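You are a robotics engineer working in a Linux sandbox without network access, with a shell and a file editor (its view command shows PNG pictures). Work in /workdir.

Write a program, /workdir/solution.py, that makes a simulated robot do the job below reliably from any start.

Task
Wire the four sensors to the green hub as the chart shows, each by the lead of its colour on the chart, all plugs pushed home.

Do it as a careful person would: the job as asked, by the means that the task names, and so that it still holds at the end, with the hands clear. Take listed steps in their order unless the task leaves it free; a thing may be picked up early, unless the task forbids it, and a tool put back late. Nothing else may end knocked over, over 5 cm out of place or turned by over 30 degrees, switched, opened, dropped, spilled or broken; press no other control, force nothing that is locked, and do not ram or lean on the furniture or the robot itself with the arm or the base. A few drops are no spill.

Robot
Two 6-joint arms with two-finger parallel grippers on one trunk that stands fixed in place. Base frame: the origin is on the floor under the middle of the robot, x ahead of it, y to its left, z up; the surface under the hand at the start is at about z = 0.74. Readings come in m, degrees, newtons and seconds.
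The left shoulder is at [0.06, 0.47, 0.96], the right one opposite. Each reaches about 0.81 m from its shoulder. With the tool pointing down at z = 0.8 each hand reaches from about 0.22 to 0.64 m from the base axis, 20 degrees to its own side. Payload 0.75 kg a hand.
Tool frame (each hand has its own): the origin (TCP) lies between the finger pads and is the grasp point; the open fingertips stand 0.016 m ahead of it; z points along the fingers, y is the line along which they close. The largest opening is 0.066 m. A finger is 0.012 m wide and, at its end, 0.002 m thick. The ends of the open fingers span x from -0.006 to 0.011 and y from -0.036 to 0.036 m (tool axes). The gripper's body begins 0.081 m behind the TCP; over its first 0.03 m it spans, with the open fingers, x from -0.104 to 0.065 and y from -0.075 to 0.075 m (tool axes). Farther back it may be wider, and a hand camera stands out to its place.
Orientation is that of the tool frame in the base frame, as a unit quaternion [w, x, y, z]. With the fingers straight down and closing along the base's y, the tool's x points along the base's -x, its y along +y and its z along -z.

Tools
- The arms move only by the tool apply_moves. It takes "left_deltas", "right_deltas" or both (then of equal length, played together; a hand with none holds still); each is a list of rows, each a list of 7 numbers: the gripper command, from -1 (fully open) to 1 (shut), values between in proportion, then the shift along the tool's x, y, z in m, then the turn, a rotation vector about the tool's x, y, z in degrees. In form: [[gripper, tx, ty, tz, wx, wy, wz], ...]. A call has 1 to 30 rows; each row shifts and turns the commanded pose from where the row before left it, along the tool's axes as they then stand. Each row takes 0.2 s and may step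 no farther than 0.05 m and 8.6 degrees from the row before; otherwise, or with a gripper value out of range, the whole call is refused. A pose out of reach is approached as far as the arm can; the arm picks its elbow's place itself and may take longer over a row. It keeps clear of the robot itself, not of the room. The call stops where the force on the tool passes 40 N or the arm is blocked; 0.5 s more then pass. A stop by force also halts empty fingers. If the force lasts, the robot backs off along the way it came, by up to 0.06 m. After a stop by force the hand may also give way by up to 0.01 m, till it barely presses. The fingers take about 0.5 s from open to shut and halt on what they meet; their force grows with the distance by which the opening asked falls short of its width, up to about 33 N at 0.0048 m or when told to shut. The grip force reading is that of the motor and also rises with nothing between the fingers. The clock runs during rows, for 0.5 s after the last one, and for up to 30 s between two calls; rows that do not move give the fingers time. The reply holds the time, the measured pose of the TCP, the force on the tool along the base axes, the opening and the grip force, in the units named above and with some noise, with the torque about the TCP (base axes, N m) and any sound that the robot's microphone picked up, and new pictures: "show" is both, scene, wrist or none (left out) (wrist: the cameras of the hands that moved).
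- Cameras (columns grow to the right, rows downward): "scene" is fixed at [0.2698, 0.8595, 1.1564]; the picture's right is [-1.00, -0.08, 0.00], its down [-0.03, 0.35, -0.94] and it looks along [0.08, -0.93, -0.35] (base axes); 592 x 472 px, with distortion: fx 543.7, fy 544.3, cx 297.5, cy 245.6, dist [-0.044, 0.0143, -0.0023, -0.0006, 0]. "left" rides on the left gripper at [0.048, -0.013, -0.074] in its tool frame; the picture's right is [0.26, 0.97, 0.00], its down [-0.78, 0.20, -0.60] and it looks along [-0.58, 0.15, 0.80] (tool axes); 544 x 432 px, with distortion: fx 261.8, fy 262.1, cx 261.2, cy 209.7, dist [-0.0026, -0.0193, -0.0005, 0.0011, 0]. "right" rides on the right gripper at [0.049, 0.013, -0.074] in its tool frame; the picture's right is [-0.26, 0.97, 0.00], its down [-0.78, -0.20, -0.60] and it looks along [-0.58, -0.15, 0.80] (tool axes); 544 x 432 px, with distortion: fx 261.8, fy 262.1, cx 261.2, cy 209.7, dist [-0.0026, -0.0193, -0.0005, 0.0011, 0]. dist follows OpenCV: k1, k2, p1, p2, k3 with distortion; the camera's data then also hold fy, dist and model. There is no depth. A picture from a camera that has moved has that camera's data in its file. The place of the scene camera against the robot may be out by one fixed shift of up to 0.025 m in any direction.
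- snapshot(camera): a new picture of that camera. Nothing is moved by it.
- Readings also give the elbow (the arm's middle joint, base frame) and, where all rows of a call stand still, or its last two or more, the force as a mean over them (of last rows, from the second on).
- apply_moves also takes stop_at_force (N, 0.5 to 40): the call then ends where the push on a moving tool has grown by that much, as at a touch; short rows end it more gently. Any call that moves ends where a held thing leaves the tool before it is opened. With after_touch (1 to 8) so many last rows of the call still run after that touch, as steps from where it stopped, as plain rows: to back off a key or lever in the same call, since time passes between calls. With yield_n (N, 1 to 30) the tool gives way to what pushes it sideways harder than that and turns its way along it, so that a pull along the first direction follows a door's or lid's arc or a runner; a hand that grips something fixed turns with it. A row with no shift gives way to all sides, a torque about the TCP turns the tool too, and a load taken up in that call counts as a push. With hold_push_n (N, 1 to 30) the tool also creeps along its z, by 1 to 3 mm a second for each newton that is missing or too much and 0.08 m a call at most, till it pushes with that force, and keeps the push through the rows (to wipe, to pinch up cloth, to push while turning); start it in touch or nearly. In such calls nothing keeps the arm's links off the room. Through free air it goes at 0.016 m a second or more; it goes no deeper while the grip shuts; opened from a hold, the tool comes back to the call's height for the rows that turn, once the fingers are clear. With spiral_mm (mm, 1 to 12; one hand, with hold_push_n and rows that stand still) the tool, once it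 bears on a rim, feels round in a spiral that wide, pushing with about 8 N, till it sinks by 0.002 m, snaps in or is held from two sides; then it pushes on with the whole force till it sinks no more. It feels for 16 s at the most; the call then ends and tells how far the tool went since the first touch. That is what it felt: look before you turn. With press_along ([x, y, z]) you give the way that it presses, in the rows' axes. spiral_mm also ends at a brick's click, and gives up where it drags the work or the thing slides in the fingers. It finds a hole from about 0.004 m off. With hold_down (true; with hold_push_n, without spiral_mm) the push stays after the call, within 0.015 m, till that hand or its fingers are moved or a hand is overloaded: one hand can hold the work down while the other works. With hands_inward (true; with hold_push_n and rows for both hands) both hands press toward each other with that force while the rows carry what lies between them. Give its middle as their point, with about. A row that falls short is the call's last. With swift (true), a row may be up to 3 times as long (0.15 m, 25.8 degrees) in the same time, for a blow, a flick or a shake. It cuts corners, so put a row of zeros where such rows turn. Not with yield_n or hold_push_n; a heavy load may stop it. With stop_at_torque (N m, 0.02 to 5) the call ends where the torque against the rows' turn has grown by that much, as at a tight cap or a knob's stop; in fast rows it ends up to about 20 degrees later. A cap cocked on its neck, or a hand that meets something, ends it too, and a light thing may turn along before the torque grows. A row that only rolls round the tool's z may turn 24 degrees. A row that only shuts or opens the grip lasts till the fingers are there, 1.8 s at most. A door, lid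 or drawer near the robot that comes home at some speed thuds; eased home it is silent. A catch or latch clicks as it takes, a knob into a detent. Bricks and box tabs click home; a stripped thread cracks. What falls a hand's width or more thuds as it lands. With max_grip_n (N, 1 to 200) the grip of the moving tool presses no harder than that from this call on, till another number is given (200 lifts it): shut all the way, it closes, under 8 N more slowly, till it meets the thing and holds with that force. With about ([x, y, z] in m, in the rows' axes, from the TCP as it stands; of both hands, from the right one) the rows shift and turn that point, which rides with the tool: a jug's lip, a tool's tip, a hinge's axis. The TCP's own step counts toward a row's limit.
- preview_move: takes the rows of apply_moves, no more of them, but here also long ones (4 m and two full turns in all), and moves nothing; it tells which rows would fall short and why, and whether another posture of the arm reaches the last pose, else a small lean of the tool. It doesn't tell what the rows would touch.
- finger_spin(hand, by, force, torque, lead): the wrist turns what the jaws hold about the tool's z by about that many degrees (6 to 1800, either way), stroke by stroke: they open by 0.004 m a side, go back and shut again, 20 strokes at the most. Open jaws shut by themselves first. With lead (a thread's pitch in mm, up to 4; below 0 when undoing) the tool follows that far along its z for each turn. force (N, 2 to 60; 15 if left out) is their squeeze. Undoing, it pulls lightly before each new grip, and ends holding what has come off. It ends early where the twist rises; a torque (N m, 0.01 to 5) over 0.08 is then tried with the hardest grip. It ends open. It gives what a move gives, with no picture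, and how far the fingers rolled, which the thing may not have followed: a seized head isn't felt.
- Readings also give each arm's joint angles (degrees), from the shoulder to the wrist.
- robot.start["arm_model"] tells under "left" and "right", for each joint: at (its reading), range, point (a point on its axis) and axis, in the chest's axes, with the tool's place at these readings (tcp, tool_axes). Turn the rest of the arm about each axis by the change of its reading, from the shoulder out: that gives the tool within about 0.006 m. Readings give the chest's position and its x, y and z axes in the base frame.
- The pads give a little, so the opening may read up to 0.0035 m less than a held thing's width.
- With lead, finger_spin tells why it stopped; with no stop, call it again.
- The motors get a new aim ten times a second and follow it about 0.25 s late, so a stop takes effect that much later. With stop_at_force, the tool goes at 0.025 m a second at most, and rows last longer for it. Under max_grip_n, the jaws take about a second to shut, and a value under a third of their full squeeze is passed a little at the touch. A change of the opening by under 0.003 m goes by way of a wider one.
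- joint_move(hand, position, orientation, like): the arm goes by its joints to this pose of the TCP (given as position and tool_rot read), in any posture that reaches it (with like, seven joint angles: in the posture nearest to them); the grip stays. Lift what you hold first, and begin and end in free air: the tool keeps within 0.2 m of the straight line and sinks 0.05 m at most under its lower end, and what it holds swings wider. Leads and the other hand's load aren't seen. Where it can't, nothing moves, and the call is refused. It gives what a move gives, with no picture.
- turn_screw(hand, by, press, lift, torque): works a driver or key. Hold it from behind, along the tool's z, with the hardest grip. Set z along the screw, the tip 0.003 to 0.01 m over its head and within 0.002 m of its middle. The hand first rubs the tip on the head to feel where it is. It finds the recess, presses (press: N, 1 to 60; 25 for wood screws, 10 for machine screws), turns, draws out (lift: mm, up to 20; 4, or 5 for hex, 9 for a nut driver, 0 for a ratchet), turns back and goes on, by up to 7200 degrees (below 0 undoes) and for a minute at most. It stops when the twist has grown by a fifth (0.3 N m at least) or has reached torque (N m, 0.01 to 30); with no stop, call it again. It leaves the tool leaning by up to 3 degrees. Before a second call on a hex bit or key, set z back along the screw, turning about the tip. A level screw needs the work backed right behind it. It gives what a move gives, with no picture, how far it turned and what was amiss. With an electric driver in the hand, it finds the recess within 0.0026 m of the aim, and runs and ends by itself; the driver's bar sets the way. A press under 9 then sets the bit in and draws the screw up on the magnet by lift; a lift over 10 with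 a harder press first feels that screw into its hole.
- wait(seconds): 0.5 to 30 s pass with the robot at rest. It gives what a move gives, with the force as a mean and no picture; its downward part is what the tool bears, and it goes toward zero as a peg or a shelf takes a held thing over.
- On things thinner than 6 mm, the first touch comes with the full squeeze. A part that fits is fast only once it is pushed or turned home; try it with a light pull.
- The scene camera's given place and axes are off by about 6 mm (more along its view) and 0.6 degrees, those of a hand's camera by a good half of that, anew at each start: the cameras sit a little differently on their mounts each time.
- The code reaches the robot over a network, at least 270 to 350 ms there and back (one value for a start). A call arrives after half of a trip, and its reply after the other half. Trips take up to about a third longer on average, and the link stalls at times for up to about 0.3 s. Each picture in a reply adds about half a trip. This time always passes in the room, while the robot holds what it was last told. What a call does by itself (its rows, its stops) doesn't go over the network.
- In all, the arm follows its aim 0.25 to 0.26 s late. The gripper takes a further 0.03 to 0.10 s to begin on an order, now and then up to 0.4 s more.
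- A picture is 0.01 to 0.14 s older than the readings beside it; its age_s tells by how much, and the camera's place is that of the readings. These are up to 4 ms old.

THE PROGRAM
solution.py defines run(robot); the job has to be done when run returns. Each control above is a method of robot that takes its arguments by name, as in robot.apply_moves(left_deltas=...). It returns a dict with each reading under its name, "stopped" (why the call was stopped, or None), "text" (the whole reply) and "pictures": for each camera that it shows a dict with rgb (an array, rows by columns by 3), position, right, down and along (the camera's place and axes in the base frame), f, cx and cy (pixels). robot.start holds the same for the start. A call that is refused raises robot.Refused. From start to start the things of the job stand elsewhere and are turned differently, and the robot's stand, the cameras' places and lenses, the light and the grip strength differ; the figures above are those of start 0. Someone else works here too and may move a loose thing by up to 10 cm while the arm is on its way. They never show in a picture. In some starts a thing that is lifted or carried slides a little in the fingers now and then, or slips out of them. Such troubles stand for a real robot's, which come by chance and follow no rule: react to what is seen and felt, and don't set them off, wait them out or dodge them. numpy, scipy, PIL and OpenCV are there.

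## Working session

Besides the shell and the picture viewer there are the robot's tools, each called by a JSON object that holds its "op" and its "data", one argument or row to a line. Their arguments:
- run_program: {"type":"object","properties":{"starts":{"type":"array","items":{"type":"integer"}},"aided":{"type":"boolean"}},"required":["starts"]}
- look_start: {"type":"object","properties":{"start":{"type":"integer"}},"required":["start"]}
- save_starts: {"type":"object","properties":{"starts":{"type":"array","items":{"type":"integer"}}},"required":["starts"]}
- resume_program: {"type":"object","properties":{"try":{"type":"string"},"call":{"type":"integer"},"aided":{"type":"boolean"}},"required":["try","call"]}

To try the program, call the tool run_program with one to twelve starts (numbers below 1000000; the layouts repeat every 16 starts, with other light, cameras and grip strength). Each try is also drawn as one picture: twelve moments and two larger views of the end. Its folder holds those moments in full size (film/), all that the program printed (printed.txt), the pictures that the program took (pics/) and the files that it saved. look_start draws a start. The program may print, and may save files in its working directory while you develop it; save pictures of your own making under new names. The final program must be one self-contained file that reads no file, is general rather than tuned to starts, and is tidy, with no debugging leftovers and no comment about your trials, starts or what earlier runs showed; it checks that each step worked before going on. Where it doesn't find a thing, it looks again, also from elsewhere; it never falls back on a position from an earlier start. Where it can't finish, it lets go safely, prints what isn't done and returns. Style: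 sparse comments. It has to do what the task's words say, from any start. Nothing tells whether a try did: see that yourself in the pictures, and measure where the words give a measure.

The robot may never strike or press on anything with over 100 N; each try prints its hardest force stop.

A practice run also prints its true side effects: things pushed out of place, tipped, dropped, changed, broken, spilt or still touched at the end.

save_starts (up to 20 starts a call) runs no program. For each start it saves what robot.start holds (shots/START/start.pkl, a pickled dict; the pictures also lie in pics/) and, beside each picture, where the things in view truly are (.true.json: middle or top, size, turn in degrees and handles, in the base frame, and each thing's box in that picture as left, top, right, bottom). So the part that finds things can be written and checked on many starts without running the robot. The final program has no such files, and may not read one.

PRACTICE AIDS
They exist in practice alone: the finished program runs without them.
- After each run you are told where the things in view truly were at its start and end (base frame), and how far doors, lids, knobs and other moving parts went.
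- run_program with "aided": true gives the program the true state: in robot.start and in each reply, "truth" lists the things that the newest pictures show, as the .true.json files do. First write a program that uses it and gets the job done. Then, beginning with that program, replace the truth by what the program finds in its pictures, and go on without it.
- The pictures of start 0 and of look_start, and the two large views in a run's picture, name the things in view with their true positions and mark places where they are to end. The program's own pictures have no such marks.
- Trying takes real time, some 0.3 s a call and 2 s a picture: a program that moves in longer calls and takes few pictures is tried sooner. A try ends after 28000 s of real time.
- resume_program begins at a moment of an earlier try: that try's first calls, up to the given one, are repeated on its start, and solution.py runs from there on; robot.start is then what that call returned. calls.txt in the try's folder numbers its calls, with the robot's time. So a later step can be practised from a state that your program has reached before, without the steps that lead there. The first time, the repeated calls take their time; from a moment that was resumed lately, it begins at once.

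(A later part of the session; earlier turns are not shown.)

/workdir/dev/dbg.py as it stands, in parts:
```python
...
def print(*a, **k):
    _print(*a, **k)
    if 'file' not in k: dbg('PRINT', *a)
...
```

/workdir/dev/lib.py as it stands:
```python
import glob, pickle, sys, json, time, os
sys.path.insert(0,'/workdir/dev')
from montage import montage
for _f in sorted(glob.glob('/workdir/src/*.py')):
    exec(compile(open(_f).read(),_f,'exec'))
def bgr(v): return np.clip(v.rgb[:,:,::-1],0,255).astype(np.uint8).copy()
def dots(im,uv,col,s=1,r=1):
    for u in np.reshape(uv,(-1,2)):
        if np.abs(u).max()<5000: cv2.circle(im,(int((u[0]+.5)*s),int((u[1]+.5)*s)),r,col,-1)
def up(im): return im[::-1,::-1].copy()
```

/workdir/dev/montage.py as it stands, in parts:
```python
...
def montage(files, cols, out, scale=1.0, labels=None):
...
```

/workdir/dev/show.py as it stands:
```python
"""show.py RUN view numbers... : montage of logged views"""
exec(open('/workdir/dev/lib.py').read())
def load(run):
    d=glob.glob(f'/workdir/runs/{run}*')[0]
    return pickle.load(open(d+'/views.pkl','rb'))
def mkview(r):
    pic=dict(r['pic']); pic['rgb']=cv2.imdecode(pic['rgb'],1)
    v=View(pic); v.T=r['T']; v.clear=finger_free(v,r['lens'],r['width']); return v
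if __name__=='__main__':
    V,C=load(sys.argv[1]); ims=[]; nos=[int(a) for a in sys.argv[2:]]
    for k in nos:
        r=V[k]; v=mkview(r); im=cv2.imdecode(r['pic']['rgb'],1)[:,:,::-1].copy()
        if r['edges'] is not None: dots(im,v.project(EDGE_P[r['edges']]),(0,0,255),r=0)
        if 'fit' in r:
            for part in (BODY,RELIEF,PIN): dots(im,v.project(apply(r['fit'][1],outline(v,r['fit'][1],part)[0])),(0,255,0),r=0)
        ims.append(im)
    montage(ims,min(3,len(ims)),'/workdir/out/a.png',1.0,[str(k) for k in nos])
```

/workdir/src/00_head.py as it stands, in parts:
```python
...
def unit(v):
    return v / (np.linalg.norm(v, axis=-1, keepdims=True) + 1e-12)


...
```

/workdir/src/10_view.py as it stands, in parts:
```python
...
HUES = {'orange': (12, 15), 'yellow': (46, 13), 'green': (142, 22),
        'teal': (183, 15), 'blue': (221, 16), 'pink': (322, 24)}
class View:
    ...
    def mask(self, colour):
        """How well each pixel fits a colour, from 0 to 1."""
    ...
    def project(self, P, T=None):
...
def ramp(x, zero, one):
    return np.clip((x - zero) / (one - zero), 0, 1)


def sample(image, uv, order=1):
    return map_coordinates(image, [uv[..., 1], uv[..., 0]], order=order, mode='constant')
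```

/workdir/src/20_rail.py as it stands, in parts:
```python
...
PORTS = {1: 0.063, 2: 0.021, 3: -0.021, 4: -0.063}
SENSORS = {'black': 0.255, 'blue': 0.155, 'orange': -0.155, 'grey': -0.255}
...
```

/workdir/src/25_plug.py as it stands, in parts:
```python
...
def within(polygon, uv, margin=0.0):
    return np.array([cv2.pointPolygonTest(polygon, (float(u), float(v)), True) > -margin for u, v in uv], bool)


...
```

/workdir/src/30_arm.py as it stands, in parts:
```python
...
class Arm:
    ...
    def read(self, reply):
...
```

{"op": "run_program", "data": {
  "starts": [17,18,19,20,21,22],
  "aided": true
}}

```text
start 17: the program ran to its end; ended at 36 s after 7 calls; force stops 0; side effects: none; picture: runs/012_start17/film.png
truly, at the start (base frame, m): pink lead middle [0.302, 0.199, 0.743]; pink plug middle [0.303, 0.062, 0.748], turned -170.0 degrees; pink plug middle [0.35, 0.071, 0.748], turned 13.0 degrees; teal lead middle [0.463, -0.201, 0.743]; teal plug middle [0.396, -0.083, 0.748], turned -159.0 degrees; teal plug middle [0.44, -0.066, 0.748], turned 22.0 degrees; yellow lead middle [0.401, 0.147, 0.743]; yellow plug middle [0.408, 0.011, 0.748], turned 20.0 degrees; yellow plug middle [0.455, 0.022, 0.748], turned 14.0 degrees; black lead middle [0.288, -0.264, 0.743]; black plug middle [0.295, -0.128, 0.748], turned 166.0 degrees; black plug middle [0.342, -0.139, 0.748], turned 165.0 degrees
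truly, at the end (base frame, m): pink lead middle [0.302, 0.199, 0.743]; pink plug middle [0.303, 0.062, 0.748], turned -170.0 degrees; pink plug middle [0.35, 0.071, 0.748], turned 13.0 degrees; teal lead middle [0.463, -0.201, 0.743]; teal plug middle [0.396, -0.083, 0.748], turned -159.0 degrees; teal plug middle [0.44, -0.066, 0.748], turned 22.0 degrees; yellow lead middle [0.401, 0.147, 0.743]; yellow plug middle [0.408, 0.011, 0.748], turned 20.0 degrees; yellow plug middle [0.455, 0.022, 0.748], turned 14.0 degrees; black lead middle [0.288, -0.264, 0.743]; black plug middle [0.295, -0.128, 0.748], turned 166.0 degrees; black plug middle [0.342, -0.139, 0.748], turned 165.0 degrees; address label middle [0.572, 0.49, 0.815], turned -90.0 degrees; brown mailer right inner wall middle [0.459, 0.591, 0.741], turned to -0.0 degrees (shut 90.0, open 0.0); brown mailer right wall top middle [0.459, 0.625, 0.741], turned to -0.0 degrees (shut 90.0, open 0.0); brown mailer right front ear middle [0.377, 0.672, 0.741], turned to -0.0 degrees (shut 90.0, open 0.0)
truly, parts that move: sliding gripper head slides from 0 (shut) to 149 (open) mm: 0 at the start, 0 to 0 on the way, 0 at the end; brown mailer right inner wall turns from 90 (shut) to 0 (open) degrees: -0 at the start, -0 to -0 on the way, -0 at the end; brown mailer right wall top turns from 90 (shut) to 0 (open) degrees: -0 at the start, -0 to -0 on the way, -0 at the end; brown mailer right front ear turns from 90 (shut) to 0 (open) degrees: -0 at the start, -0 to -0 on the way, -0 at the end

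start 18: the program ran to its end; ended at 40 s after 8 calls; force stops 0; side effects: none; picture: runs/012_start18/film.png
truly, at the start (base frame, m): pink lead middle [0.356, 0.376, 0.743]; pink plug middle [0.318, 0.245, 0.748], turned 173.0 degrees; pink plug middle [0.366, 0.24, 0.748], turned 11.0 degrees; teal lead middle [0.426, -0.122, 0.743]; teal plug middle [0.42, 0.015, 0.748], turned 170.0 degrees; teal plug middle [0.468, 0.006, 0.748], turned -9.0 degrees; yellow lead middle [0.406, 0.265, 0.743]; yellow plug middle [0.406, 0.125, 0.748], turned 26.0 degrees; yellow plug middle [0.45, 0.146, 0.748], turned 26.0 degrees; black lead middle [0.337, -0.115, 0.743]; black plug middle [0.293, 0.013, 0.748], turned -170.0 degrees; black plug middle [0.34, 0.023, 0.748], turned 11.0 degrees; trial cell middle [0.399, -0.454, 0.756], turned -90.0 degrees
truly, at the end (base frame, m): pink lead middle [0.356, 0.376, 0.743]; pink plug middle [0.318, 0.245, 0.748], turned 173.0 degrees; pink plug middle [0.366, 0.24, 0.748], turned 11.0 degrees; teal lead middle [0.426, -0.122, 0.743]; teal plug middle [0.42, 0.015, 0.748], turned 170.0 degrees; teal plug middle [0.468, 0.006, 0.748], turned -9.0 degrees; yellow lead middle [0.406, 0.265, 0.743]; yellow plug middle [0.406, 0.125, 0.748], turned 26.0 degrees; yellow plug middle [0.45, 0.146, 0.748], turned 26.0 degrees; black lead middle [0.337, -0.115, 0.743]; black plug middle [0.293, 0.013, 0.748], turned -170.0 degrees; black plug middle [0.34, 0.023, 0.748], turned 11.0 degrees; wiring chart middle [0.789, 0.084, 0.873], turned -85.0 degrees
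truly, parts that move: sliding gripper head slides from 0 (shut) to 149 (open) mm: 0 at the start, 0 to 0 on the way, 0 at the end

start 19: the program ran to its end; ended at 37 s after 7 calls; force stops 0; side effects: none; picture: runs/012_start19/film.png
truly, at the start (base frame, m): pink lead middle [0.296, 0.275, 0.743]; pink plug middle [0.268, 0.141, 0.748], turned 178.0 degrees; pink plug middle [0.317, 0.14, 0.748], turned 1.0 degrees; teal lead middle [0.361, -0.243, 0.743]; teal plug middle [0.34, -0.108, 0.748], turned 178.0 degrees; teal plug middle [0.388, -0.109, 0.748], turned 0.0 degrees; yellow lead middle [0.382, 0.14, 0.746]; yellow plug middle [0.325, 0.028, 0.748], turned -25.0 degrees; yellow plug middle [0.366, 0.002, 0.748], turned -29.0 degrees; black lead middle [0.28, -0.153, 0.743]; black plug middle [0.215, -0.033, 0.748], turned -162.0 degrees; black plug middle [0.261, -0.018, 0.748], turned -163.0 degrees; wiring chart middle [0.693, -0.045, 0.873], turned -81.0 degrees; sliding gripper head middle [0.455, -0.618, 0.828], slid to 0.0 (shut 0.0, open 0.149)
truly, at the end (base frame, m): pink lead middle [0.296, 0.275, 0.743]; pink plug middle [0.268, 0.141, 0.748], turned 178.0 degrees; pink plug middle [0.317, 0.14, 0.748], turned 1.0 degrees; teal lead middle [0.361, -0.243, 0.743]; teal plug middle [0.34, -0.108, 0.748], turned 178.0 degrees; teal plug middle [0.388, -0.109, 0.748], turned 0.0 degrees; yellow lead middle [0.382, 0.14, 0.746]; yellow plug middle [0.325, 0.028, 0.748], turned -25.0 degrees; yellow plug middle [0.366, 0.002, 0.748], turned -29.0 degrees; black lead middle [0.28, -0.153, 0.743]; black plug middle [0.215, -0.033, 0.748], turned -162.0 degrees; black plug middle [0.261, -0.018, 0.748],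 turned -163.0 degrees; address label middle [0.472, 0.49, 0.815], turned -90.0 degrees; label feeder middle [0.52, 0.49, 0.777], turned -90.0 degrees; wiring chart middle [0.693, -0.045, 0.873], turned -81.0 degrees; brown mailer right outer wall middle [0.359, 0.66, 0.741], turned to -0.0 degrees (shut 90.0, open 0.0)
truly, parts that move: sliding gripper head slides from 0 (shut) to 149 (open) mm: 0 at the start, 0 to 0 on the way, 0 at the end; brown mailer right inner wall turns from 90 (shut) to 0 (open) degrees: -0 at the start, -0 to -0 on the way, -0 at the end; brown mailer right wall top turns from 90 (shut) to 0 (open) degrees: -0 at the start, -0 to -0 on the way, -0 at the end; brown mailer right outer wall turns from 90 (shut) to 0 (open) degrees: -0 at the start, -0 to -0 on the way, -0 at the end

start 20: the program ran to its end; ended at 38 s after 7 calls; force stops 0; side effects: none; picture: runs/012_start20/film.png
truly, at the start (base frame, m): pink lead middle [0.269, 0.104, 0.743]; pink plug middle [0.284, -0.032, 0.747], turned -163.0 degrees; pink plug middle [0.33, -0.018, 0.747], turned -163.0 degrees; teal lead middle [0.413, -0.321, 0.744]; teal plug middle [0.409, -0.187, 0.747], turned 173.0 degrees; teal plug middle [0.454, -0.189, 0.748], turned 168.0 degrees; yellow lead middle [0.395, 0.178, 0.743]; yellow plug middle [0.395, 0.042, 0.748], turned 17.0 degrees; yellow plug middle [0.442, 0.05, 0.748], turned 11.0 degrees; black lead middle [0.354, -0.363, 0.744]; black plug middle [0.311, -0.229, 0.747], turned 9.0 degrees; black plug middle [0.361, -0.232, 0.747], turned 10.0 degrees; wiring chart middle [0.745, -0.188, 0.873], turned -99.0 degrees
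truly, at the end (base frame, m): pink lead middle [0.269, 0.104, 0.743]; pink plug middle [0.284, -0.032, 0.747], turned -163.0 degrees; pink plug middle [0.33, -0.018, 0.747], turned -163.0 degrees; teal lead middle [0.413, -0.321, 0.744]; yellow lead middle [0.395, 0.178, 0.743]; yellow plug middle [0.395, 0.042, 0.748], turned 17.0 degrees; yellow plug middle [0.442, 0.05, 0.748], turned 11.0 degrees; black lead middle [0.354, -0.363, 0.744]; black plug middle [0.311, -0.229, 0.747], turned 9.0 degrees; black plug middle [0.361, -0.232, 0.747], turned 10.0 degrees; wiring chart middle [0.745, -0.188, 0.873], turned -99.0 degrees; label feeder middle [0.62, 0.49, 0.777], turned -90.0 degrees
truly, parts that move: sliding gripper head slides from 0 (shut) to 149 (open) mm: 0 at the start, 0 to 0 on the way, 0 at the end

start 21: the program ran to its end; ended at 37 s after 7 calls; force stops 0; side effects: none; picture: runs/012_start21/film.png
truly, at the start (base frame, m): pink lead middle [0.257, 0.22, 0.738]; pink plug middle [0.293, 0.088, 0.747], turned -153.0 degrees; pink plug middle [0.336, 0.11, 0.747], turned -153.0 degrees; teal lead middle [0.472, -0.337, 0.743]; teal plug middle [0.416, -0.213, 0.748], turned -164.0 degrees; teal plug middle [0.462, -0.2, 0.748], turned 16.0 degrees; yellow lead middle [0.375, 0.14, 0.743]; yellow plug middle [0.411, 0.008, 0.748], turned 33.0 degrees; yellow plug middle [0.454, 0.029, 0.748], turned 26.0 degrees; black lead middle [0.275, -0.269, 0.743]; black plug middle [0.28, -0.133, 0.748], turned -12.0 degrees; black plug middle [0.327, -0.143, 0.748], turned -5.0 degrees; wiring chart middle [0.745, -0.107, 0.873], turned -89.0 degrees
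truly, at the end (base frame, m): pink lead middle [0.257, 0.22, 0.738]; pink plug middle [0.293, 0.088, 0.747], turned -153.0 degrees; pink plug middle [0.336, 0.11, 0.747], turned -153.0 degrees; teal lead middle [0.472, -0.337, 0.743]; teal plug middle [0.416, -0.213, 0.748], turned -164.0 degrees; teal plug middle [0.462, -0.2, 0.748], turned 16.0 degrees; yellow lead middle [0.375, 0.14, 0.743]; yellow plug middle [0.411, 0.008, 0.748], turned 33.0 degrees; yellow plug middle [0.454, 0.029, 0.748], turned 26.0 degrees; black lead middle [0.275, -0.269, 0.743]; black plug middle [0.28, -0.133, 0.748], turned -12.0 degrees; black plug middle [0.327, -0.143, 0.748], turned -5.0 degrees; wiring chart middle [0.745, -0.107, 0.873], turned -89.0 degrees; address label middle [0.572, 0.49, 0.815], turned -90.0 degrees; brown mailer right inner wall middle [0.459, 0.591, 0.741], turned to -0.0 degrees (shut 90.0, open 0.0); brown mailer right wall top middle [0.459, 0.625, 0.741], turned to -0.0 degrees (shut 90.0, open 0.0)
truly, parts that move: sliding gripper head slides from 0 (shut) to 149 (open) mm: 0 at the start, 0 to 0 on the way, 0 at the end; brown mailer right inner wall turns from 90 (shut) to 0 (open) degrees: -0 at the start, -0 to -0 on the way, -0 at the end; brown mailer right wall top turns from 90 (shut) to 0 (open) degrees: -0 at the start, -0 to -0 on the way, -0 at the end

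start 22: the program ran to its end; ended at 40 s after 8 calls; force stops 0; side effects: none; picture: runs/012_start22/film.png
truly, at the start (base frame, m): pink lead middle [0.322, 0.168, 0.743]; pink plug middle [0.291, 0.035, 0.748], turned 177.0 degrees; pink plug middle [0.339, 0.033, 0.748], turned -1.0 degrees; teal lead middle [0.481, -0.26, 0.746]; teal plug middle [0.431, -0.137, 0.748], turned -163.0 degrees; teal plug middle [0.476, -0.122, 0.748], turned 18.0 degrees; yellow lead middle [0.466, 0.158, 0.743]; yellow plug middle [0.398, 0.043, 0.748], turned -24.0 degrees; yellow plug middle [0.441, 0.023, 0.748], turned -25.0 degrees; black lead middle [0.395, -0.291, 0.743]; black plug middle [0.306, -0.187, 0.748], turned -150.0 degrees; black plug middle [0.348, -0.163, 0.748], turned -151.0 degrees
truly, at the end (base frame, m): pink lead middle [0.322, 0.168, 0.743]; pink plug middle [0.339, 0.033, 0.748], turned -1.0 degrees; teal lead middle [0.481, -0.26, 0.746]; teal plug middle [0.431, -0.137, 0.748], turned -163.0 degrees; teal plug middle [0.476, -0.122, 0.748], turned 18.0 degrees; yellow lead middle [0.466, 0.158, 0.743]; yellow plug middle [0.398, 0.043, 0.748], turned -24.0 degrees; yellow plug middle [0.441, 0.023, 0.748], turned -25.0 degrees; black lead middle [0.395, -0.291, 0.743]; black plug middle [0.306, -0.187, 0.748], turned -150.0 degrees; black plug middle [0.348, -0.163, 0.748], turned -151.0 degrees; wiring chart middle [0.75, -0.114, 0.873], turned -82.0 degrees; label feeder middle [0.62, 0.54, 0.777], turned -90.0 degrees
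truly, parts that move: sliding gripper head slides from 0 (shut) to 149 (open) mm: 0 at the start, 0 to 0 on the way, 0 at the end
```

```bash
cd /workdir; cat > /tmp/c.py <<'E'
exec(open('/workdir/dev/show.py').read().split("if __name__")[0])
ims=[];names=[]
for s in (17,18,19,20,21,22):
    V,C=load(f'012_start{s}')
    print(s,[(r['side'],r['edges'] is not None and len(r['edges'])) for r in V])
    for r in V:
        if r['tool'][2,3]>0.2: ims.append(bgr(mkview(r))); names.append(f'{s}{r["side"][0]}')
montage(ims,4,'/workdir/out/a.png',0.7,names)
E
python /tmp/c.py
```

```text
17 [('left', 314), ('left', 106), ('right', 231), ('right', False)]
18 [('left', 333), ('left', False), ('right', 300), ('right', False)]
19 [('left', 387), ('left', False), ('right', 270), ('right', False)]
20 [('left', 253), ('left', False), ('right', 353), ('right', False)]
21 [('left', 358), ('left', False), ('right', 244), ('right', False)]
22 [('left', 239), ('left', False), ('right', 282), ('right', False)]
```

View /workdir/out/a.png

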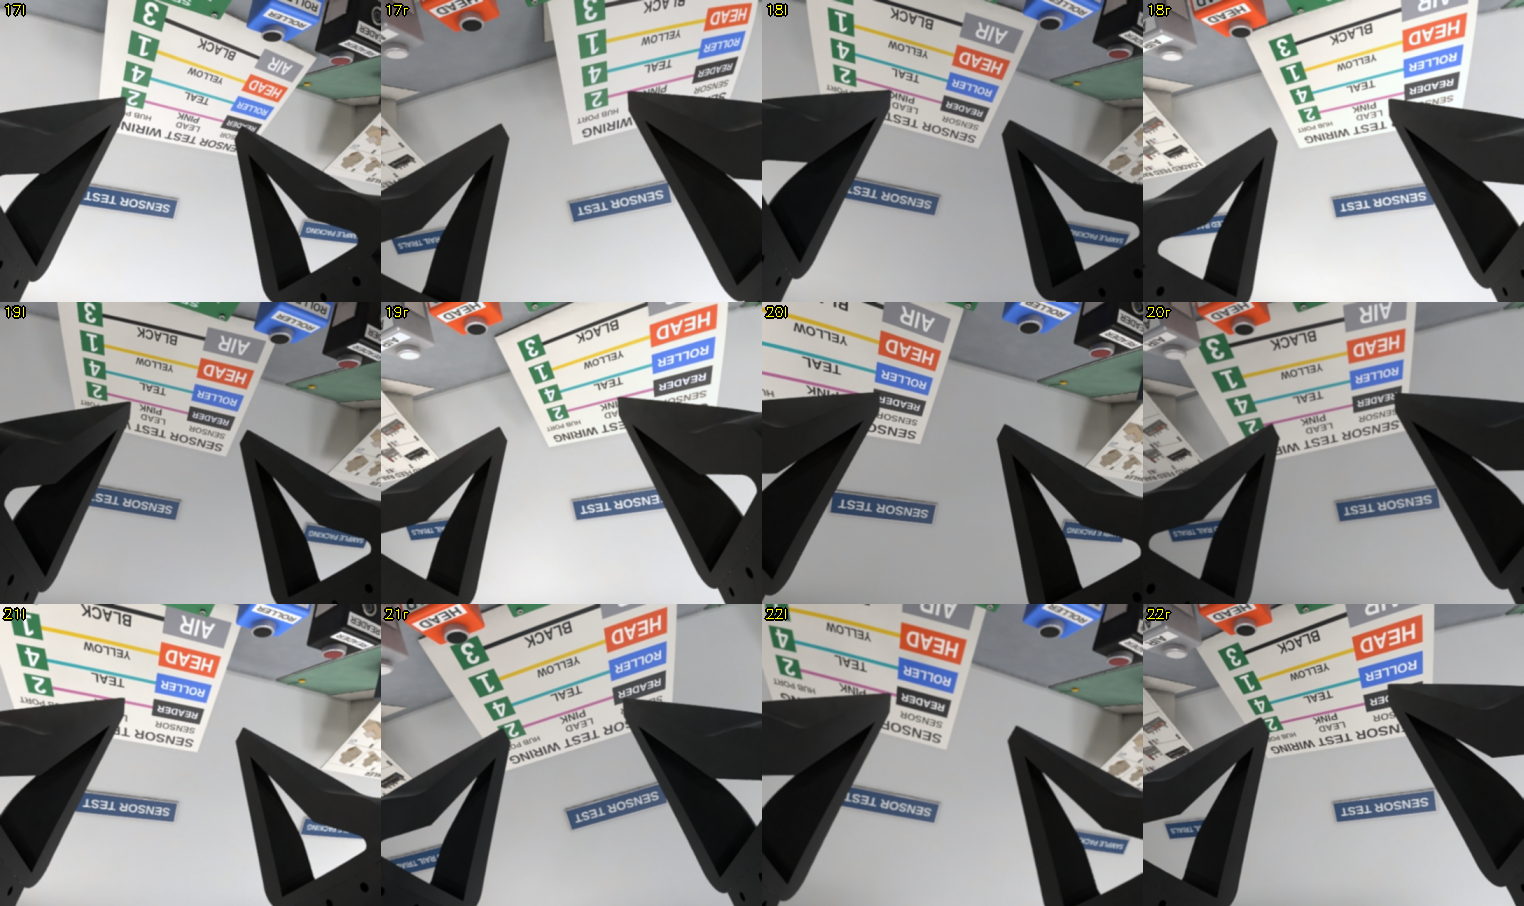

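```bash
cd /workdir; cat > src/27_chart.py <<'E'


# ---------------------------------------------------------------- the chart
# Each row shows a tag in the sensor's colour, a line in the lead's colour and the port's digit on a green square.

LEADS = ('yellow', 'pink', 'teal', 'black')
DIGITS = {1: [[(8, 6), (12, 4), (12, 20)], [(7, 20), (17, 20)]],
          2: [[(7, 6), (11, 4), (15, 5), (17, 8), (15, 12), (7, 20), (17, 20)]],
          3: [[(7, 5), (12, 4), (16, 6), (16, 9), (11, 12), (16, 14), (17, 17), (13, 20), (7, 19)]],
          4: [[(15, 20), (15, 4), (13, 4), (6, 15), (18, 15)]]}


def digit_likeness(ink):
    """How like each of the digits a patch of ink is."""
    def pattern(image):
        rows, cols = np.nonzero(image > 0.5)
        box = cv2.resize(image[rows.min():rows.max() + 1, cols.min():cols.max() + 1], (14, 20), interpolation=cv2.INTER_AREA)
        box = cv2.GaussianBlur(box, (0, 0), 0.8)
        return unit((box - box.mean()).ravel())

    drawn = (cv2.polylines(np.zeros((100, 100), np.float32), [4 * np.array(s) for s in strokes], False, 1, 14)
             for strokes in DIGITS.values())
    return np.array([pattern(image) @ pattern(ink) for image in drawn])


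class Chart:
    """Gathers from any number of pictures which sensor and which port each lead's line joins."""

    # The leaning plane behind the rail, in mm cells, upright as a reader sees it.
    UP, ACROSS = np.mgrid[0.33:0:-0.001, 0.48:-0.48:-0.001]
    PLANE = np.dstack([0.15 + 0.5 * UP, ACROSS, 0.866 * UP])

    def __init__(self):
        self.sensors, self.ports = np.zeros((4, 4)), np.zeros((4, 4))

    def note(self, view):
        uv = view.project(self.PLANE).astype(np.float32)

        def flat(image):
            return cv2.remap(image, uv, None, cv2.INTER_LINEAR)

        clear = flat(view.clear) > 0.99
        if clear.mean() < 0.1:
            return
        white = flat(view.lo) / np.percentile(flat(view.lo)[clear], 97)
        paper = ramp(white, 0.65, 0.8) * clear
        inks = {colour: flat(view.mask(colour)) * clear for colour in HUES}
        neutral = ramp(flat(view.sat), 0.3, 0.2) * clear
        for i, lead in enumerate(LEADS):
            line = self.find_line(neutral * ramp(white, 0.7, 0.5) if lead == 'black' else inks[lead], paper)
            if line is None:
                continue
            left, right, way = line
            tag = left + np.stack(np.meshgrid(np.arange(-45, -5), np.arange(-12, 13)), -1) @ [way, (0, 1)]
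            tags = {'black': neutral * ramp(white, 0.42, 0.36), 'grey': neutral * (np.abs(white - 0.6) < 0.16), **inks}
            shares = np.array([sample(tags[colour], tag).mean() for colour in SENSORS])
            if sample(clear * 1.0, tag).mean() > 0.95 and shares.max() > 0.4:
                self.sensors[i] += shares
            digit = self.cut_digit(inks['green'], white, clear, right + 20 * way)
            if digit is not None and (likeness := digit_likeness(digit)).max() > 0.5:
                self.ports[i] += likeness

    @staticmethod
    def find_line(ink, paper):
        """The two ends and the direction of a thin, nearly level line of this ink on paper; or None."""
        thin = (ink * np.roll(paper, 7, 0) * np.roll(paper, -7, 0)).astype(np.float32)
        found = []
        for slope in np.linspace(-0.24, 0.24, 17):
            kernel = cv2.line(np.zeros((31, 121), np.float32), (0, 15 - round(60 * slope)), (120, 15 + round(60 * slope)), 1, 2)
            _, score, _, at = cv2.minMaxLoc(cv2.filter2D(thin, -1, kernel / kernel.sum()))
            found.append((score, at, slope))
        score, at, slope = max(found)
        if score < 0.4:
            return None
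        way, ends = np.array([1, slope]), []
        for side in (-1, 1):
            p, across = np.array(at, float), np.outer(np.arange(-3, 4), (0, 1))
            while (w := sample(ink, p + 2 * side * way + across)).max() > 0.3 and sample(paper, p[None] + (0, 8))[0] > 0.3:
                p += 2 * side * way + 0.3 * w @ across / w.sum()
            ends.append(p)
        return *ends, unit(ends[1] - ends[0])

    @staticmethod
    def cut_digit(green, white, clear, near):
        """The white ink on the green square at this place, if all of it shows."""
        contours = cv2.findContours((green > 0.5).astype(np.uint8), cv2.RETR_EXTERNAL, cv2.CHAIN_APPROX_SIMPLE)[0]
        for hull in map(cv2.convexHull, contours):
            if 600 < cv2.contourArea(hull) < 4000 and within(hull, [near])[0]:
                square = cv2.fillConvexPoly(np.zeros(green.shape, np.uint8), hull, 1)
                ink = (ramp(white, 0.45, 0.8) * cv2.erode(square, np.ones((5, 5)))).astype(np.float32)
                if (ink > 0.5).sum() > 80 and clear[cv2.dilate((ink > 0.5).astype(np.uint8), np.ones((9, 9))) > 0].all():
                    return ink
        return None

    def wiring(self):
        """The lead for each socket, by the socket's y; None while any row is in doubt."""
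        wanted = {}
        for votes, sockets in ((self.sensors, SENSORS), (self.ports, PORTS)):
            second, first = np.sort(votes)[:, -2:].T
            if (first - second).min() < 0.15 or len(set(votes.argmax(1))) < 4:
                return None
            wanted.update({list(sockets.values())[k]: lead for k, lead in zip(votes.argmax(1), LEADS)})
        return wanted
E
sed -i "/^LEADS = ('yellow'/d" src/38_grip.py
cat > /tmp/c.py <<'E'
exec(open('/workdir/dev/show.py').read().split("if __name__")[0])
np.set_printoptions(precision=2,suppress=True,linewidth=200)
ims=[];names=[]
for s in (17,18,19,20,21,22):
    V,C=load(f'012_start{s}'); tot=Chart()
    for k,r in enumerate(V):
        v=mkview(r); c=Chart(); t=time.time(); c.note(v); tot.sensors+=c.sensors; tot.ports+=c.ports
        f=lambda M,names:' '.join('-' if not m.any() else f'{names[m.argmax()]}:{m.max():.2f}/{np.sort(m)[-2]:.2f}' for m in M)
        print(s,k,f(c.sensors,[n[:3] for n in SENSORS]),'|',f(c.ports,[1,2,3,4]),f'{time.time()-t:.1f}s')
        if k in (1,3):
            ims.append(cv2.remap(bgr(v),v.project(Chart.PLANE).astype(np.float32),None,1)); names.append(f'{s}{r["side"][0]}')
    print(tot.wiring())
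montage(ims,3,'/workdir/out/a.png',0.55,names)
E
python /tmp/c.py
```

```text
17 0 ora:0.71/0.04 gre:0.51/0.36 blu:0.84/0.02 gre:0.58/0.00 | - - - - 0.9s
17 1 ora:0.68/0.02 gre:0.51/0.39 blu:0.89/0.01 gre:0.64/0.00 | - - - - 0.8s
17 2 - - - - | - - - - 0.7s
17 3 ora:0.72/0.01 gre:0.46/0.38 blu:0.89/0.00 - | - - - - 0.8s
None
18 0 ora:0.76/0.00 gre:0.41/0.35 blu:0.80/0.01 gre:0.62/0.00 | - - - - 0.7s
18 1 ora:0.69/0.00 - blu:0.81/0.00 gre:0.64/0.00 | - - - - 0.8s
18 2 - - - - | - - - - 0.7s
18 3 ora:0.61/0.02 - blu:0.73/0.01 - | - - - 2:0.54/0.42 0.8s
None
19 0 ora:0.74/0.00 - blu:0.86/0.00 gre:1.00/0.00 | - - - - 0.7s
19 1 ora:0.68/0.00 - blu:0.85/0.00 gre:0.63/0.00 | - - - - 0.7s
19 2 - - - - | - - - - 0.7s
19 3 ora:0.62/0.02 - blu:0.77/0.00 - | - - - 2:0.50/0.37 0.7s
None
20 0 - - - - | - - - - 0.7s
20 1 ora:0.70/0.00 - blu:0.78/0.01 - | - - - - 0.7s
20 2 ora:0.72/0.00 - blu:0.76/0.01 gre:0.60/0.00 | - - - - 0.7s
20 3 ora:0.66/0.00 - blu:0.77/0.01 gre:0.65/0.00 | - - - 3:0.81/0.53 0.7s
None
21 0 - - - - | - - - - 0.8s
21 1 ora:0.67/0.01 - blu:0.74/0.01 gre:0.73/0.00 | - - - - 0.7s
21 2 ora:0.73/0.00 gre:0.40/0.34 blu:0.79/0.01 gre:0.67/0.00 | - - - - 0.7s
21 3 ora:0.66/0.00 - blu:0.75/0.00 - | 1:0.96/0.49 - - 3:0.89/0.49 0.7s
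None
22 0 - - blu:0.73/0.01 - | - - - - 0.7s
22 1 ora:0.70/0.00 - blu:0.75/0.01 - | - - - - 0.8s
22 2 ora:0.72/0.00 - blu:0.77/0.01 gre:0.68/0.00 | - - 1:0.51/0.31 - 0.8s
22 3 ora:0.68/0.00 - blu:0.74/0.00 - | - - - 3:0.90/0.55 0.8s
None
```

View /workdir/out/a.png

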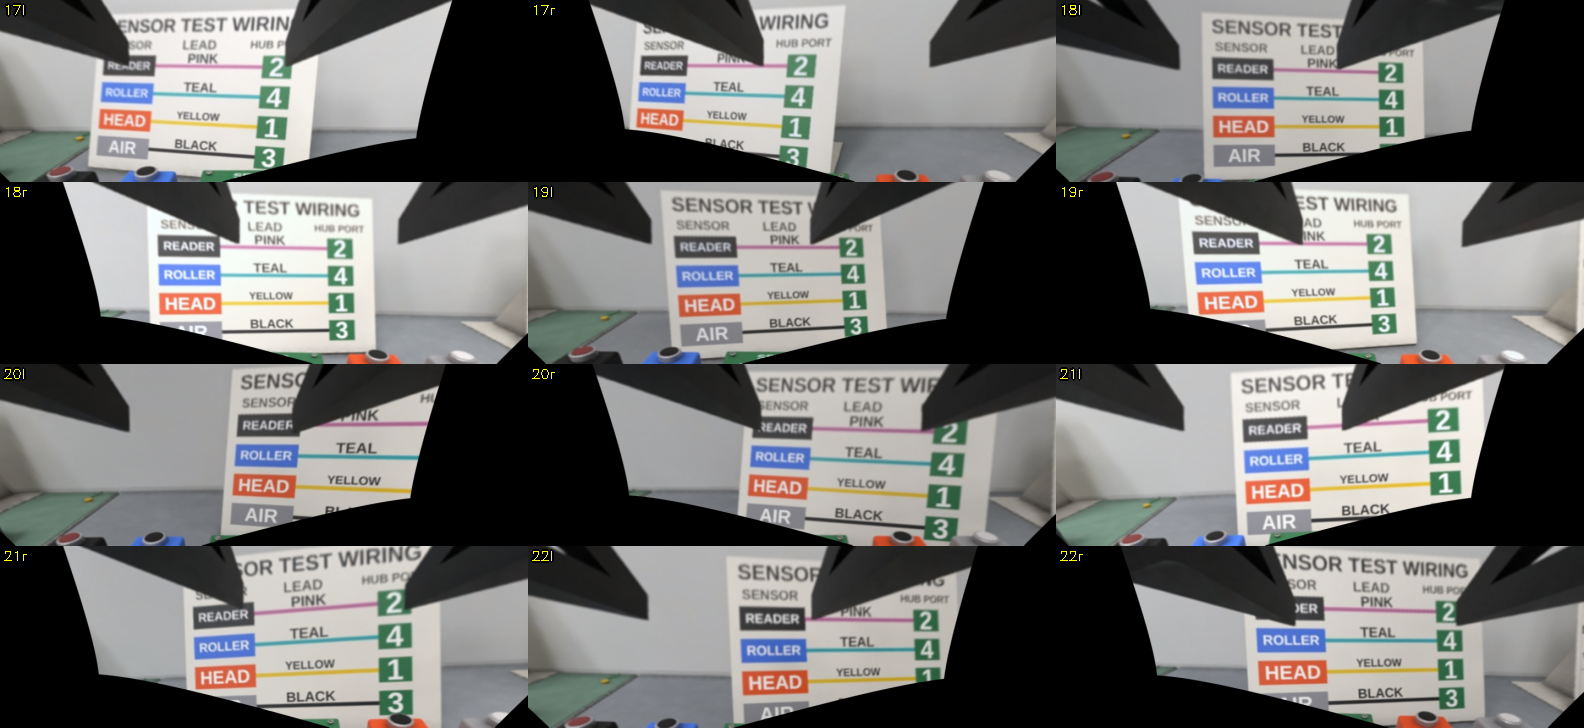

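```bash
cd /workdir; cat > /tmp/c2.py <<'E'
exec(open('/workdir/dev/show.py').read().split("if __name__")[0])
np.set_printoptions(precision=2,suppress=True,linewidth=200)
ims=[]
orig=Chart.cut_digit
def cd(green,white,clear,near):
    r=orig(green,white,clear,near)
    g=lambda a:cv2.getRectSubPix(np.float32(a),(70,70),tuple(map(float,near)))
    ims.append(np.uint8(np.clip(np.vstack([g(green),g(white),g(r if r is not None else white*0)]),0,1)*255))
    return r
Chart.cut_digit=staticmethod(cd)
for s,k in ((17,1),(18,3),(19,1),(21,3),(22,2)):
    V,C=load(f'012_start{s}'); Chart().note(mkview(V[k]))
cv2.imwrite('/workdir/out/a.png',np.hstack(ims))
E
python /tmp/c2.py
```

```text
(no output)
```

View /workdir/out/a.png

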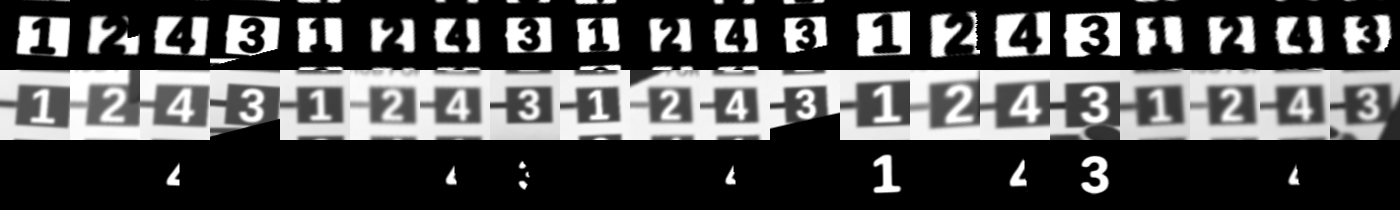

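```bash
cd /workdir; python - <<'E'
import re
p='src/27_chart.py'; s=open(p).read()
s=s.replace("""        contours = cv2.findContours((green > 0.5).astype(np.uint8), cv2.RETR_EXTERNAL, cv2.CHAIN_APPROX_SIMPLE)[0]
        for hull in map(cv2.convexHull, contours):
""","""        squares = cv2.morphologyEx((green > 0.5).astype(np.uint8), cv2.MORPH_CLOSE, np.ones((1, 37)))
        for hull in map(cv2.convexHull, cv2.findContours(squares, cv2.RETR_EXTERNAL, cv2.CHAIN_APPROX_SIMPLE)[0]):
""")
s=s.replace("""            tags = {'black': neutral * ramp(white, 0.42, 0.36), 'grey': neutral * (np.abs(white - 0.6) < 0.16), **inks}
""","""            dark = ramp(np.percentile(sample(white, tag), 20), 0.5, 0.4)
            tags = {'black': neutral * dark, 'grey': neutral * (1 - dark) * (white < 0.8), **inks}
""")
s=s.replace("""            shares = np.array(""","""            if os.environ.get('V'): print(lead, np.percentile(sample(white, tag), 20).round(2), end='; ')
            shares = np.array(""")
open(p,'w').write(s)
E
V=1 python /tmp/c.py | sed 's/yellow [0-9.]*; //; s/teal [0-9.]*; //'; sed -i "/os.environ/d" src/27_chart.py
```

```text
pink 0.34; black 0.63; 17 0 ora:0.71/0.20 bla:1.00/0.00 blu:0.84/0.07 gre:0.68/0.00 | - - - - 0.7s
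pink 0.33; black 0.62; 17 1 ora:0.68/0.27 bla:1.00/0.00 blu:0.89/0.04 gre:0.69/0.00 | 1:0.87/0.61 - 4:0.90/0.03 - 0.7s
pink 0.34; black 0.1; 17 2 - - - - | 1:0.86/0.61 2:0.85/0.45 4:0.87/0.01 - 0.7s
pink 0.31; 17 3 ora:0.72/0.23 bla:1.00/0.00 blu:0.89/0.04 - | 1:0.85/0.62 - 4:0.89/0.01 - 0.7s
None
pink 0.34; black 0.62; 18 0 ora:0.76/0.14 bla:1.00/0.00 blu:0.80/0.12 gre:0.66/0.00 | 1:0.94/0.46 2:0.90/0.49 4:0.94/0.03 - 0.8s
pink 0.33; black 0.62; 18 1 ora:0.69/0.26 bla:1.00/0.00 blu:0.81/0.12 gre:0.67/0.00 | 1:0.96/0.50 2:0.90/0.50 4:0.94/0.04 - 0.7s
pink 0.07; black 0.04; 18 2 - - - - | 1:0.93/0.40 2:0.90/0.49 4:0.92/0.04 3:0.93/0.54 0.8s
pink 0.37; black 0.1; 18 3 ora:0.61/0.37 bla:1.00/0.00 blu:0.73/0.18 - | 1:0.96/0.50 2:0.89/0.44 4:0.93/0.00 3:0.88/0.51 0.7s
{-0.155: 'yellow', 0.255: 'pink', 0.155: 'teal', -0.255: 'black', 0.063: 'yellow', 0.021: 'pink', -0.063: 'teal', -0.021: 'black'}
pink 0.31; black 0.61; 19 0 ora:0.74/0.19 bla:1.00/0.00 blu:0.86/0.07 gre:1.00/0.00 | - - - - 0.7s
pink 0.33; black 0.64; 19 1 ora:0.68/0.27 bla:1.00/0.00 blu:0.85/0.09 gre:0.65/0.00 | 1:0.97/0.44 2:0.87/0.52 4:0.92/0.04 - 0.8s
pink 0.18; black 0.06; 19 2 - - - - | 1:0.93/0.40 2:0.87/0.54 4:0.91/0.04 3:0.91/0.52 0.8s
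pink 0.24; black 0.0; 19 3 ora:0.62/0.36 - blu:0.77/0.15 - | 1:0.96/0.45 2:0.87/0.48 4:0.94/0.00 3:0.92/0.51 0.7s
{-0.155: 'yellow', 0.255: 'pink', 0.155: 'teal', -0.255: 'black', 0.063: 'yellow', 0.021: 'pink', -0.063: 'teal', -0.021: 'black'}
20 0 - - - - | - - - - 0.7s
pink 0.21; 20 1 ora:0.70/0.26 - blu:0.78/0.16 - | - - - - 0.7s
pink 0.33; black 0.63; 20 2 ora:0.72/0.21 bla:1.00/0.00 blu:0.76/0.17 gre:0.63/0.00 | - - - - 0.7s
pink 0.35; black 0.66; 20 3 ora:0.66/0.30 bla:1.00/0.00 blu:0.77/0.16 gre:0.68/0.00 | 1:0.81/0.63 - 4:0.87/-0.00 3:0.81/0.53 0.8s
None
21 0 - - - - | - - - - 0.7s
pink 0.24; black 0.63; 21 1 ora:0.67/0.29 - blu:0.74/0.20 gre:0.76/0.00 | 1:0.97/0.45 2:0.89/0.52 4:0.90/0.06 - 0.7s
pink 0.33; black 0.63; 21 2 ora:0.73/0.20 bla:1.00/0.00 blu:0.79/0.14 gre:0.70/0.00 | - - - - 0.7s
pink 0.34; black 0.0; 21 3 ora:0.66/0.29 - blu:0.75/0.19 - | 1:0.96/0.49 - 4:0.84/0.11 3:0.89/0.49 0.8s
{-0.155: 'yellow', 0.255: 'pink', 0.155: 'teal', -0.255: 'black', 0.063: 'yellow', 0.021: 'pink', -0.063: 'teal', -0.021: 'black'}
pink 0.28; 22 0 - bla:1.00/0.00 blu:0.73/0.19 - | - - - - 0.7s
pink 0.25; 22 1 ora:0.70/0.26 - blu:0.75/0.19 - | - 2:0.93/0.51 4:0.90/0.05 - 0.7s
pink 0.29; black 0.62; 22 2 ora:0.72/0.21 bla:1.00/0.00 blu:0.77/0.17 gre:0.72/0.00 | 1:0.93/0.46 2:0.86/0.54 4:0.88/0.08 3:0.94/0.50 0.7s
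pink 0.31; black 0.0; 22 3 ora:0.68/0.28 bla:1.00/0.00 blu:0.74/0.20 - | 1:0.97/0.48 - 4:0.89/0.03 3:0.90/0.55 0.7s
{-0.155: 'yellow', 0.255: 'pink', 0.155: 'teal', -0.255: 'black', 0.063: 'yellow', 0.021: 'pink', -0.063: 'teal', -0.021: 'black'}
```

```bash
cd /workdir; grep -nE "PLAN|PRINT|!!|END" runs/010_start15/dbg.txt | cut -c1-170; n=$(grep -n "pop" runs/010_start15/dbg.txt | head -1 | cut -d: -f1); sed -n "$((n-22)),$((n+2))p" runs/010_start15/dbg.txt | grep -v plugs | cut -c1-170
```

```text
35:[ 14   67s] PLAN ('right', 'black', '[-179.2  -95.5    7.5] h73 el-0', 'pitch', 18, 'roll', 0, 'along', 0, 'open', 0.028, 'y', -0.255, 'direct')
72:[ 35  112s]    !! snap None
81:[ 39  123s] PLAN ('left', 'pink', '[-189.    63.2    7.1] h-106 el-0', 'pitch', 18, 'roll', 10, 'along', -0.004, 'open', 0.02, 'y', 0.255, 'direct')
119:[ 62  183s]    !! snap None
128:[ 66  193s] PLAN ('right', 'teal', '[-67.8 -32.8   7.1] h121 el0', 'pitch', 18, 'roll', 10, 'along', 0.008, 'open', 0.028, 'y', -0.063, 'direct')
166:[ 89  250s]    !! snap None
175:[ 93  257s] PLAN ('left', 'teal', '[-81.9 -24.5   7. ] h47 el-0', 'pitch', 10, 'roll', 18, 'along', 0, 'open', 0.028, 'y', 0.155, 'direct')
213:[116  308s]    !! snap None
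222:[120  316s] PLAN ('left', 'yellow', '[-69.8  91.2   7.3] h-45 el0', 'pitch', 26, 'roll', -10, 'along', 0, 'open', 0.028, 'y', 0.063, 'direct')
258:[140  362s]    !! snap None
267:[144  369s] PLAN ('right', 'yellow', '[-161.8   18.     7.2] h-65 el0', 'pitch', 10, 'roll', -10, 'along', 0, 'open', 0.028, 'y', -0.155, 'direct')
309:[166  453s] PRINT the yellow plug has slid too far in the fingers
319:[171  476s] PLAN ('right', 'yellow', '[ -96.3 -162.6    7.2] h-29 el-0', 'pitch', 18, 'roll', 0, 'along', 0, 'open', 0.028, 'y', -0.155, 'direct')
324:[173  486s]    !! pop None
357:[192  557s]    !! snap None
366:[196  573s] PLAN ('right', 'black', '[-215.6   -8.3    7.1] h86 el0', 'pitch', 26, 'roll', 0, 'along', 0, 'open', 0.028, 'y', -0.021, 'direct')
371:[197  579s] PRINT the black plug is no longer where it was seen
376:[198  581s] PLAN None
393:[203  597s] PLAN ('left', 'pink', '[-214.8  -75.8    7.3] h-99 el0', 'pitch', 26, 'roll', 0, 'along', 0, 'open', 0.028, 'y', 0.021, 'direct')
431:[227  664s]    !! snap None
440:[231  672s] PLAN ('right', 'black', '[-172.6  -73.4    7.2] h75 el0', 'pitch', 26, 'roll', 0, 'along', 0.004, 'open', 0.028, 'y', -0.021, 'direct')
481:[257  735s]    !! snap None
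510:[266  753s] PRINT the teal plug is not in its socket
515:[267  756s] PLAN ('left', 'teal', '[-69.3  21.6   7. ] h69 el-1', 'pitch', 10, 'roll', 26, 'along', 0, 'open', 0.02, 'y', -0.063, 'relay')
526:[274  789s] PRINT the fingers did not close on the teal plug alone
533:[277  805s] PLAN None
550:[282  818s] PLAN ('right', 'teal', '[-57.1  16.4   7.3] h56 el-0', 'pitch', 26, 'roll', 18, 'along', 0, 'open', 0.028, 'y', -0.063, 'relay')
556:[286  828s] PRINT the teal plug cannot be gripped where it lies now
561:[287  830s] PLAN None
578:[292  845s] PLAN None
596:[300  869s] PLAN None
599:[304  879s] END
[164  443s]    go [ -68.4 -156.2   52.9] [  0.8   4.2 -10. ] err [ 3.  -1.5  1.6] [-0.  -0.7  0. ] F [14.6 13.9 -6.4] w 14.4
[164  443s]    view 57 right edges 71 corr [0.3 0.3 0.3]
[164  443s]       held [11.2 -0.3  8.8] pitch 9.9 tip [ -41.4 -156.3   -0.4] h0.1 el-5.2
[165  447s]    go [ -57.8 -156.3   53.2] [  1.4  10.1 -10. ] err [ 0.2 -0.8  0.9] [0.2 0.2 0.2] F [13.5 13.5 -6.7] w 14.4
[166  452s]    go [ -48.8 -156.3   53.2] [  1.4  10.1 -10. ] err [-1.2  0.2 -1.4] [ 0.1  0.4 -0.2] F [-13.9  -6.1   2.2] w 14.4
[166  452s]    view 58 right edges 87 corr [-0.   0.2  0.1]
[166  453s]       held [10.6 -0.7  9.9] pitch -0.2 tip [ -25.2 -155.5    3.4] h-0.7 el9.5
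[166  453s] PRINT the yellow plug has slid too far in the fingers
[166  453s]  recover
[166  453s]  lay
[167  460s]    go [ -99.3 -155.4   32.9] [-0.1 -0.2 -0.3] err [3.5 3.  2.8] [-0.5 -1.2  0.4] F [4.1 6.9 3.9] w 14.4
[168  464s]    go [ -99.3 -155.4   17.9] [-0.1 -0.2 -0.3] err [2.  2.6 3.3] [-0.8 -0.4 -0.4] F [ 7.5 11.2  5.4] w 14.4
[168  464s]  let_go
[170  471s]    go [ -97.9 -157.1   47.9] [ 0.2 -0.5 -0.6] err [ 2.4 -1.6  0.5] [-0.3  0.2 -0.1] F [ 7.6  7.7 -7.6] w 30.6
[171  474s]    go [ -95.5 -158.7   90. ] [ 0.3 -0.8 -0.9] err [ 0.9 -4.  -5.3] [0.5 0.7 0.3] F [  4.7   6.4 -12.8] w 51.4
[171  475s]    view 59 right edges 113 corr [-0.   0.3  0. ]
[171  476s] PLAN ('right', 'yellow', '[ -96.3 -162.6    7.2] h-29 el-0', 'pitch', 18, 'roll', 0, 'along', 0, 'open', 0.028, 'y', -0.155, 'direct')
[171  476s]  pick
[172  482s]    go [ -95.7 -163.    83.9] [-29.2  18.    0. ] err [-3.1  3.7  0.5] [-0.3 -0.1 -1.2] F [-4.2 -1.9 -2.3] w 41.6
[172  482s]    view 60 right edges 46 corr [0.1 0.2 0.1]
[173  486s]    !! pop None
[173  486s]    go [ -95.8 -163.2   43.9] [-29.3  18.    0. ] err [ 2.9 -8.2 -0.2] [ 0.9 -0.2  1.2] F [0.4 2.3 4.8] w 28.1
[173  486s]    view 61 right edges 34 corr [-0.5  0.6  0.1]
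```

```bash
cd /workdir; sed -n "267,286p" runs/010_start15/dbg.txt | grep -v plugs | cut -c1-170; python dev/show.py 010_start15 54 55 56 57 60 61
```

```text
[144  369s] PLAN ('right', 'yellow', '[-161.8   18.     7.2] h-65 el0', 'pitch', 10, 'roll', -10, 'along', 0, 'open', 0.028, 'y', -0.155, 'direct')
[144  369s]  pick
[146  375s]    go [-210.4  385.5  240.2] [ 1.2 -0.  -0. ] err [1.  0.3 5.9] [ 1.2 -1.4  0.1] F [12.5 -6.1  1.5] w 49.8
[147  378s]    go [-162.8   15.2   84.2] [-65.2  10.  -10. ] err [ 0.2 -1.4 -1.8] [-0.5 -0.5  0.1] F [-10.  -22.9   0.9] w 40.0
[147  378s]    view 50 right edges 58 corr [ 0.1 -0.4 -0.1]
[148  381s]    go [-156.8    0.3   43.2] [-60.9  10.    0. ] err [-0.7  2.2  0.4] [ 0.2  0.5 -0.3] F [-13.9 -23.5   2.1] w 27.8
[148  381s]    view 51 right edges 36 corr [-0.1  0.   0. ]
[149  382s]    go [-156.8    1.3   30.2] [-60.4  10.    0. ] err [ 1.4 -0.1  0.5] [-0.3 -0.2  0.2] F [2.5 3.9 4. ] w 27.8
[150  383s]    go [-156.8    1.3   18.2] [-60.4  10.    0. ] err [-1.7 -0.1 -0.4] [ 0.4  0.3 -0.2] F [0.7 0.2 4.8] w 27.9
[152  389s]    go [-156.8    1.3   68.2] [-60.4  10.    0. ] err [-0.1  0.6 -1. ] [-0.2  0.1 -0.6] F [ 3.   5.3 -6.6] w 14.4
[152  389s]    view 52 right edges False corr [-0.1  0.   0. ]
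[152  389s]       held [10.9 -0.5  9.2] pitch 5.9 tip [-145.3  -20.8   16.5] h-60.3 el4.1
[152  389s]  insert
[153  399s]    go [ -68.4 -156.2   52.9] [  0.5   5.9 -10. ] err [-3.6  4.2  2.7] [-0.8  0.3  0.3] F [1. 4. 4.] w 14.4
[153  399s]    view 53 right edges 79 corr [0.2 0.4 0.1]
[153  399s]       held [11.  -0.4  9. ] pitch 4.7 tip [ -47.4 -150.     3.9] h-0.5 el0.7
[154  403s]    go [ -57.  -156.2   52.5] [  0.8   4.8 -10. ] err [-1.9  0.7 -0.1] [-0.  -0.3 -0.3] F [-14.1  -5.8   1.9] w 14.4
[155  407s]    go [ -48.  -156.2   52.5] [  0.8   4.8 -10. ] err [-1.3  2.4 -0.5] [-0.1  0.5  0. ] F [-15.   -7.1   1.5] w 14.4
```

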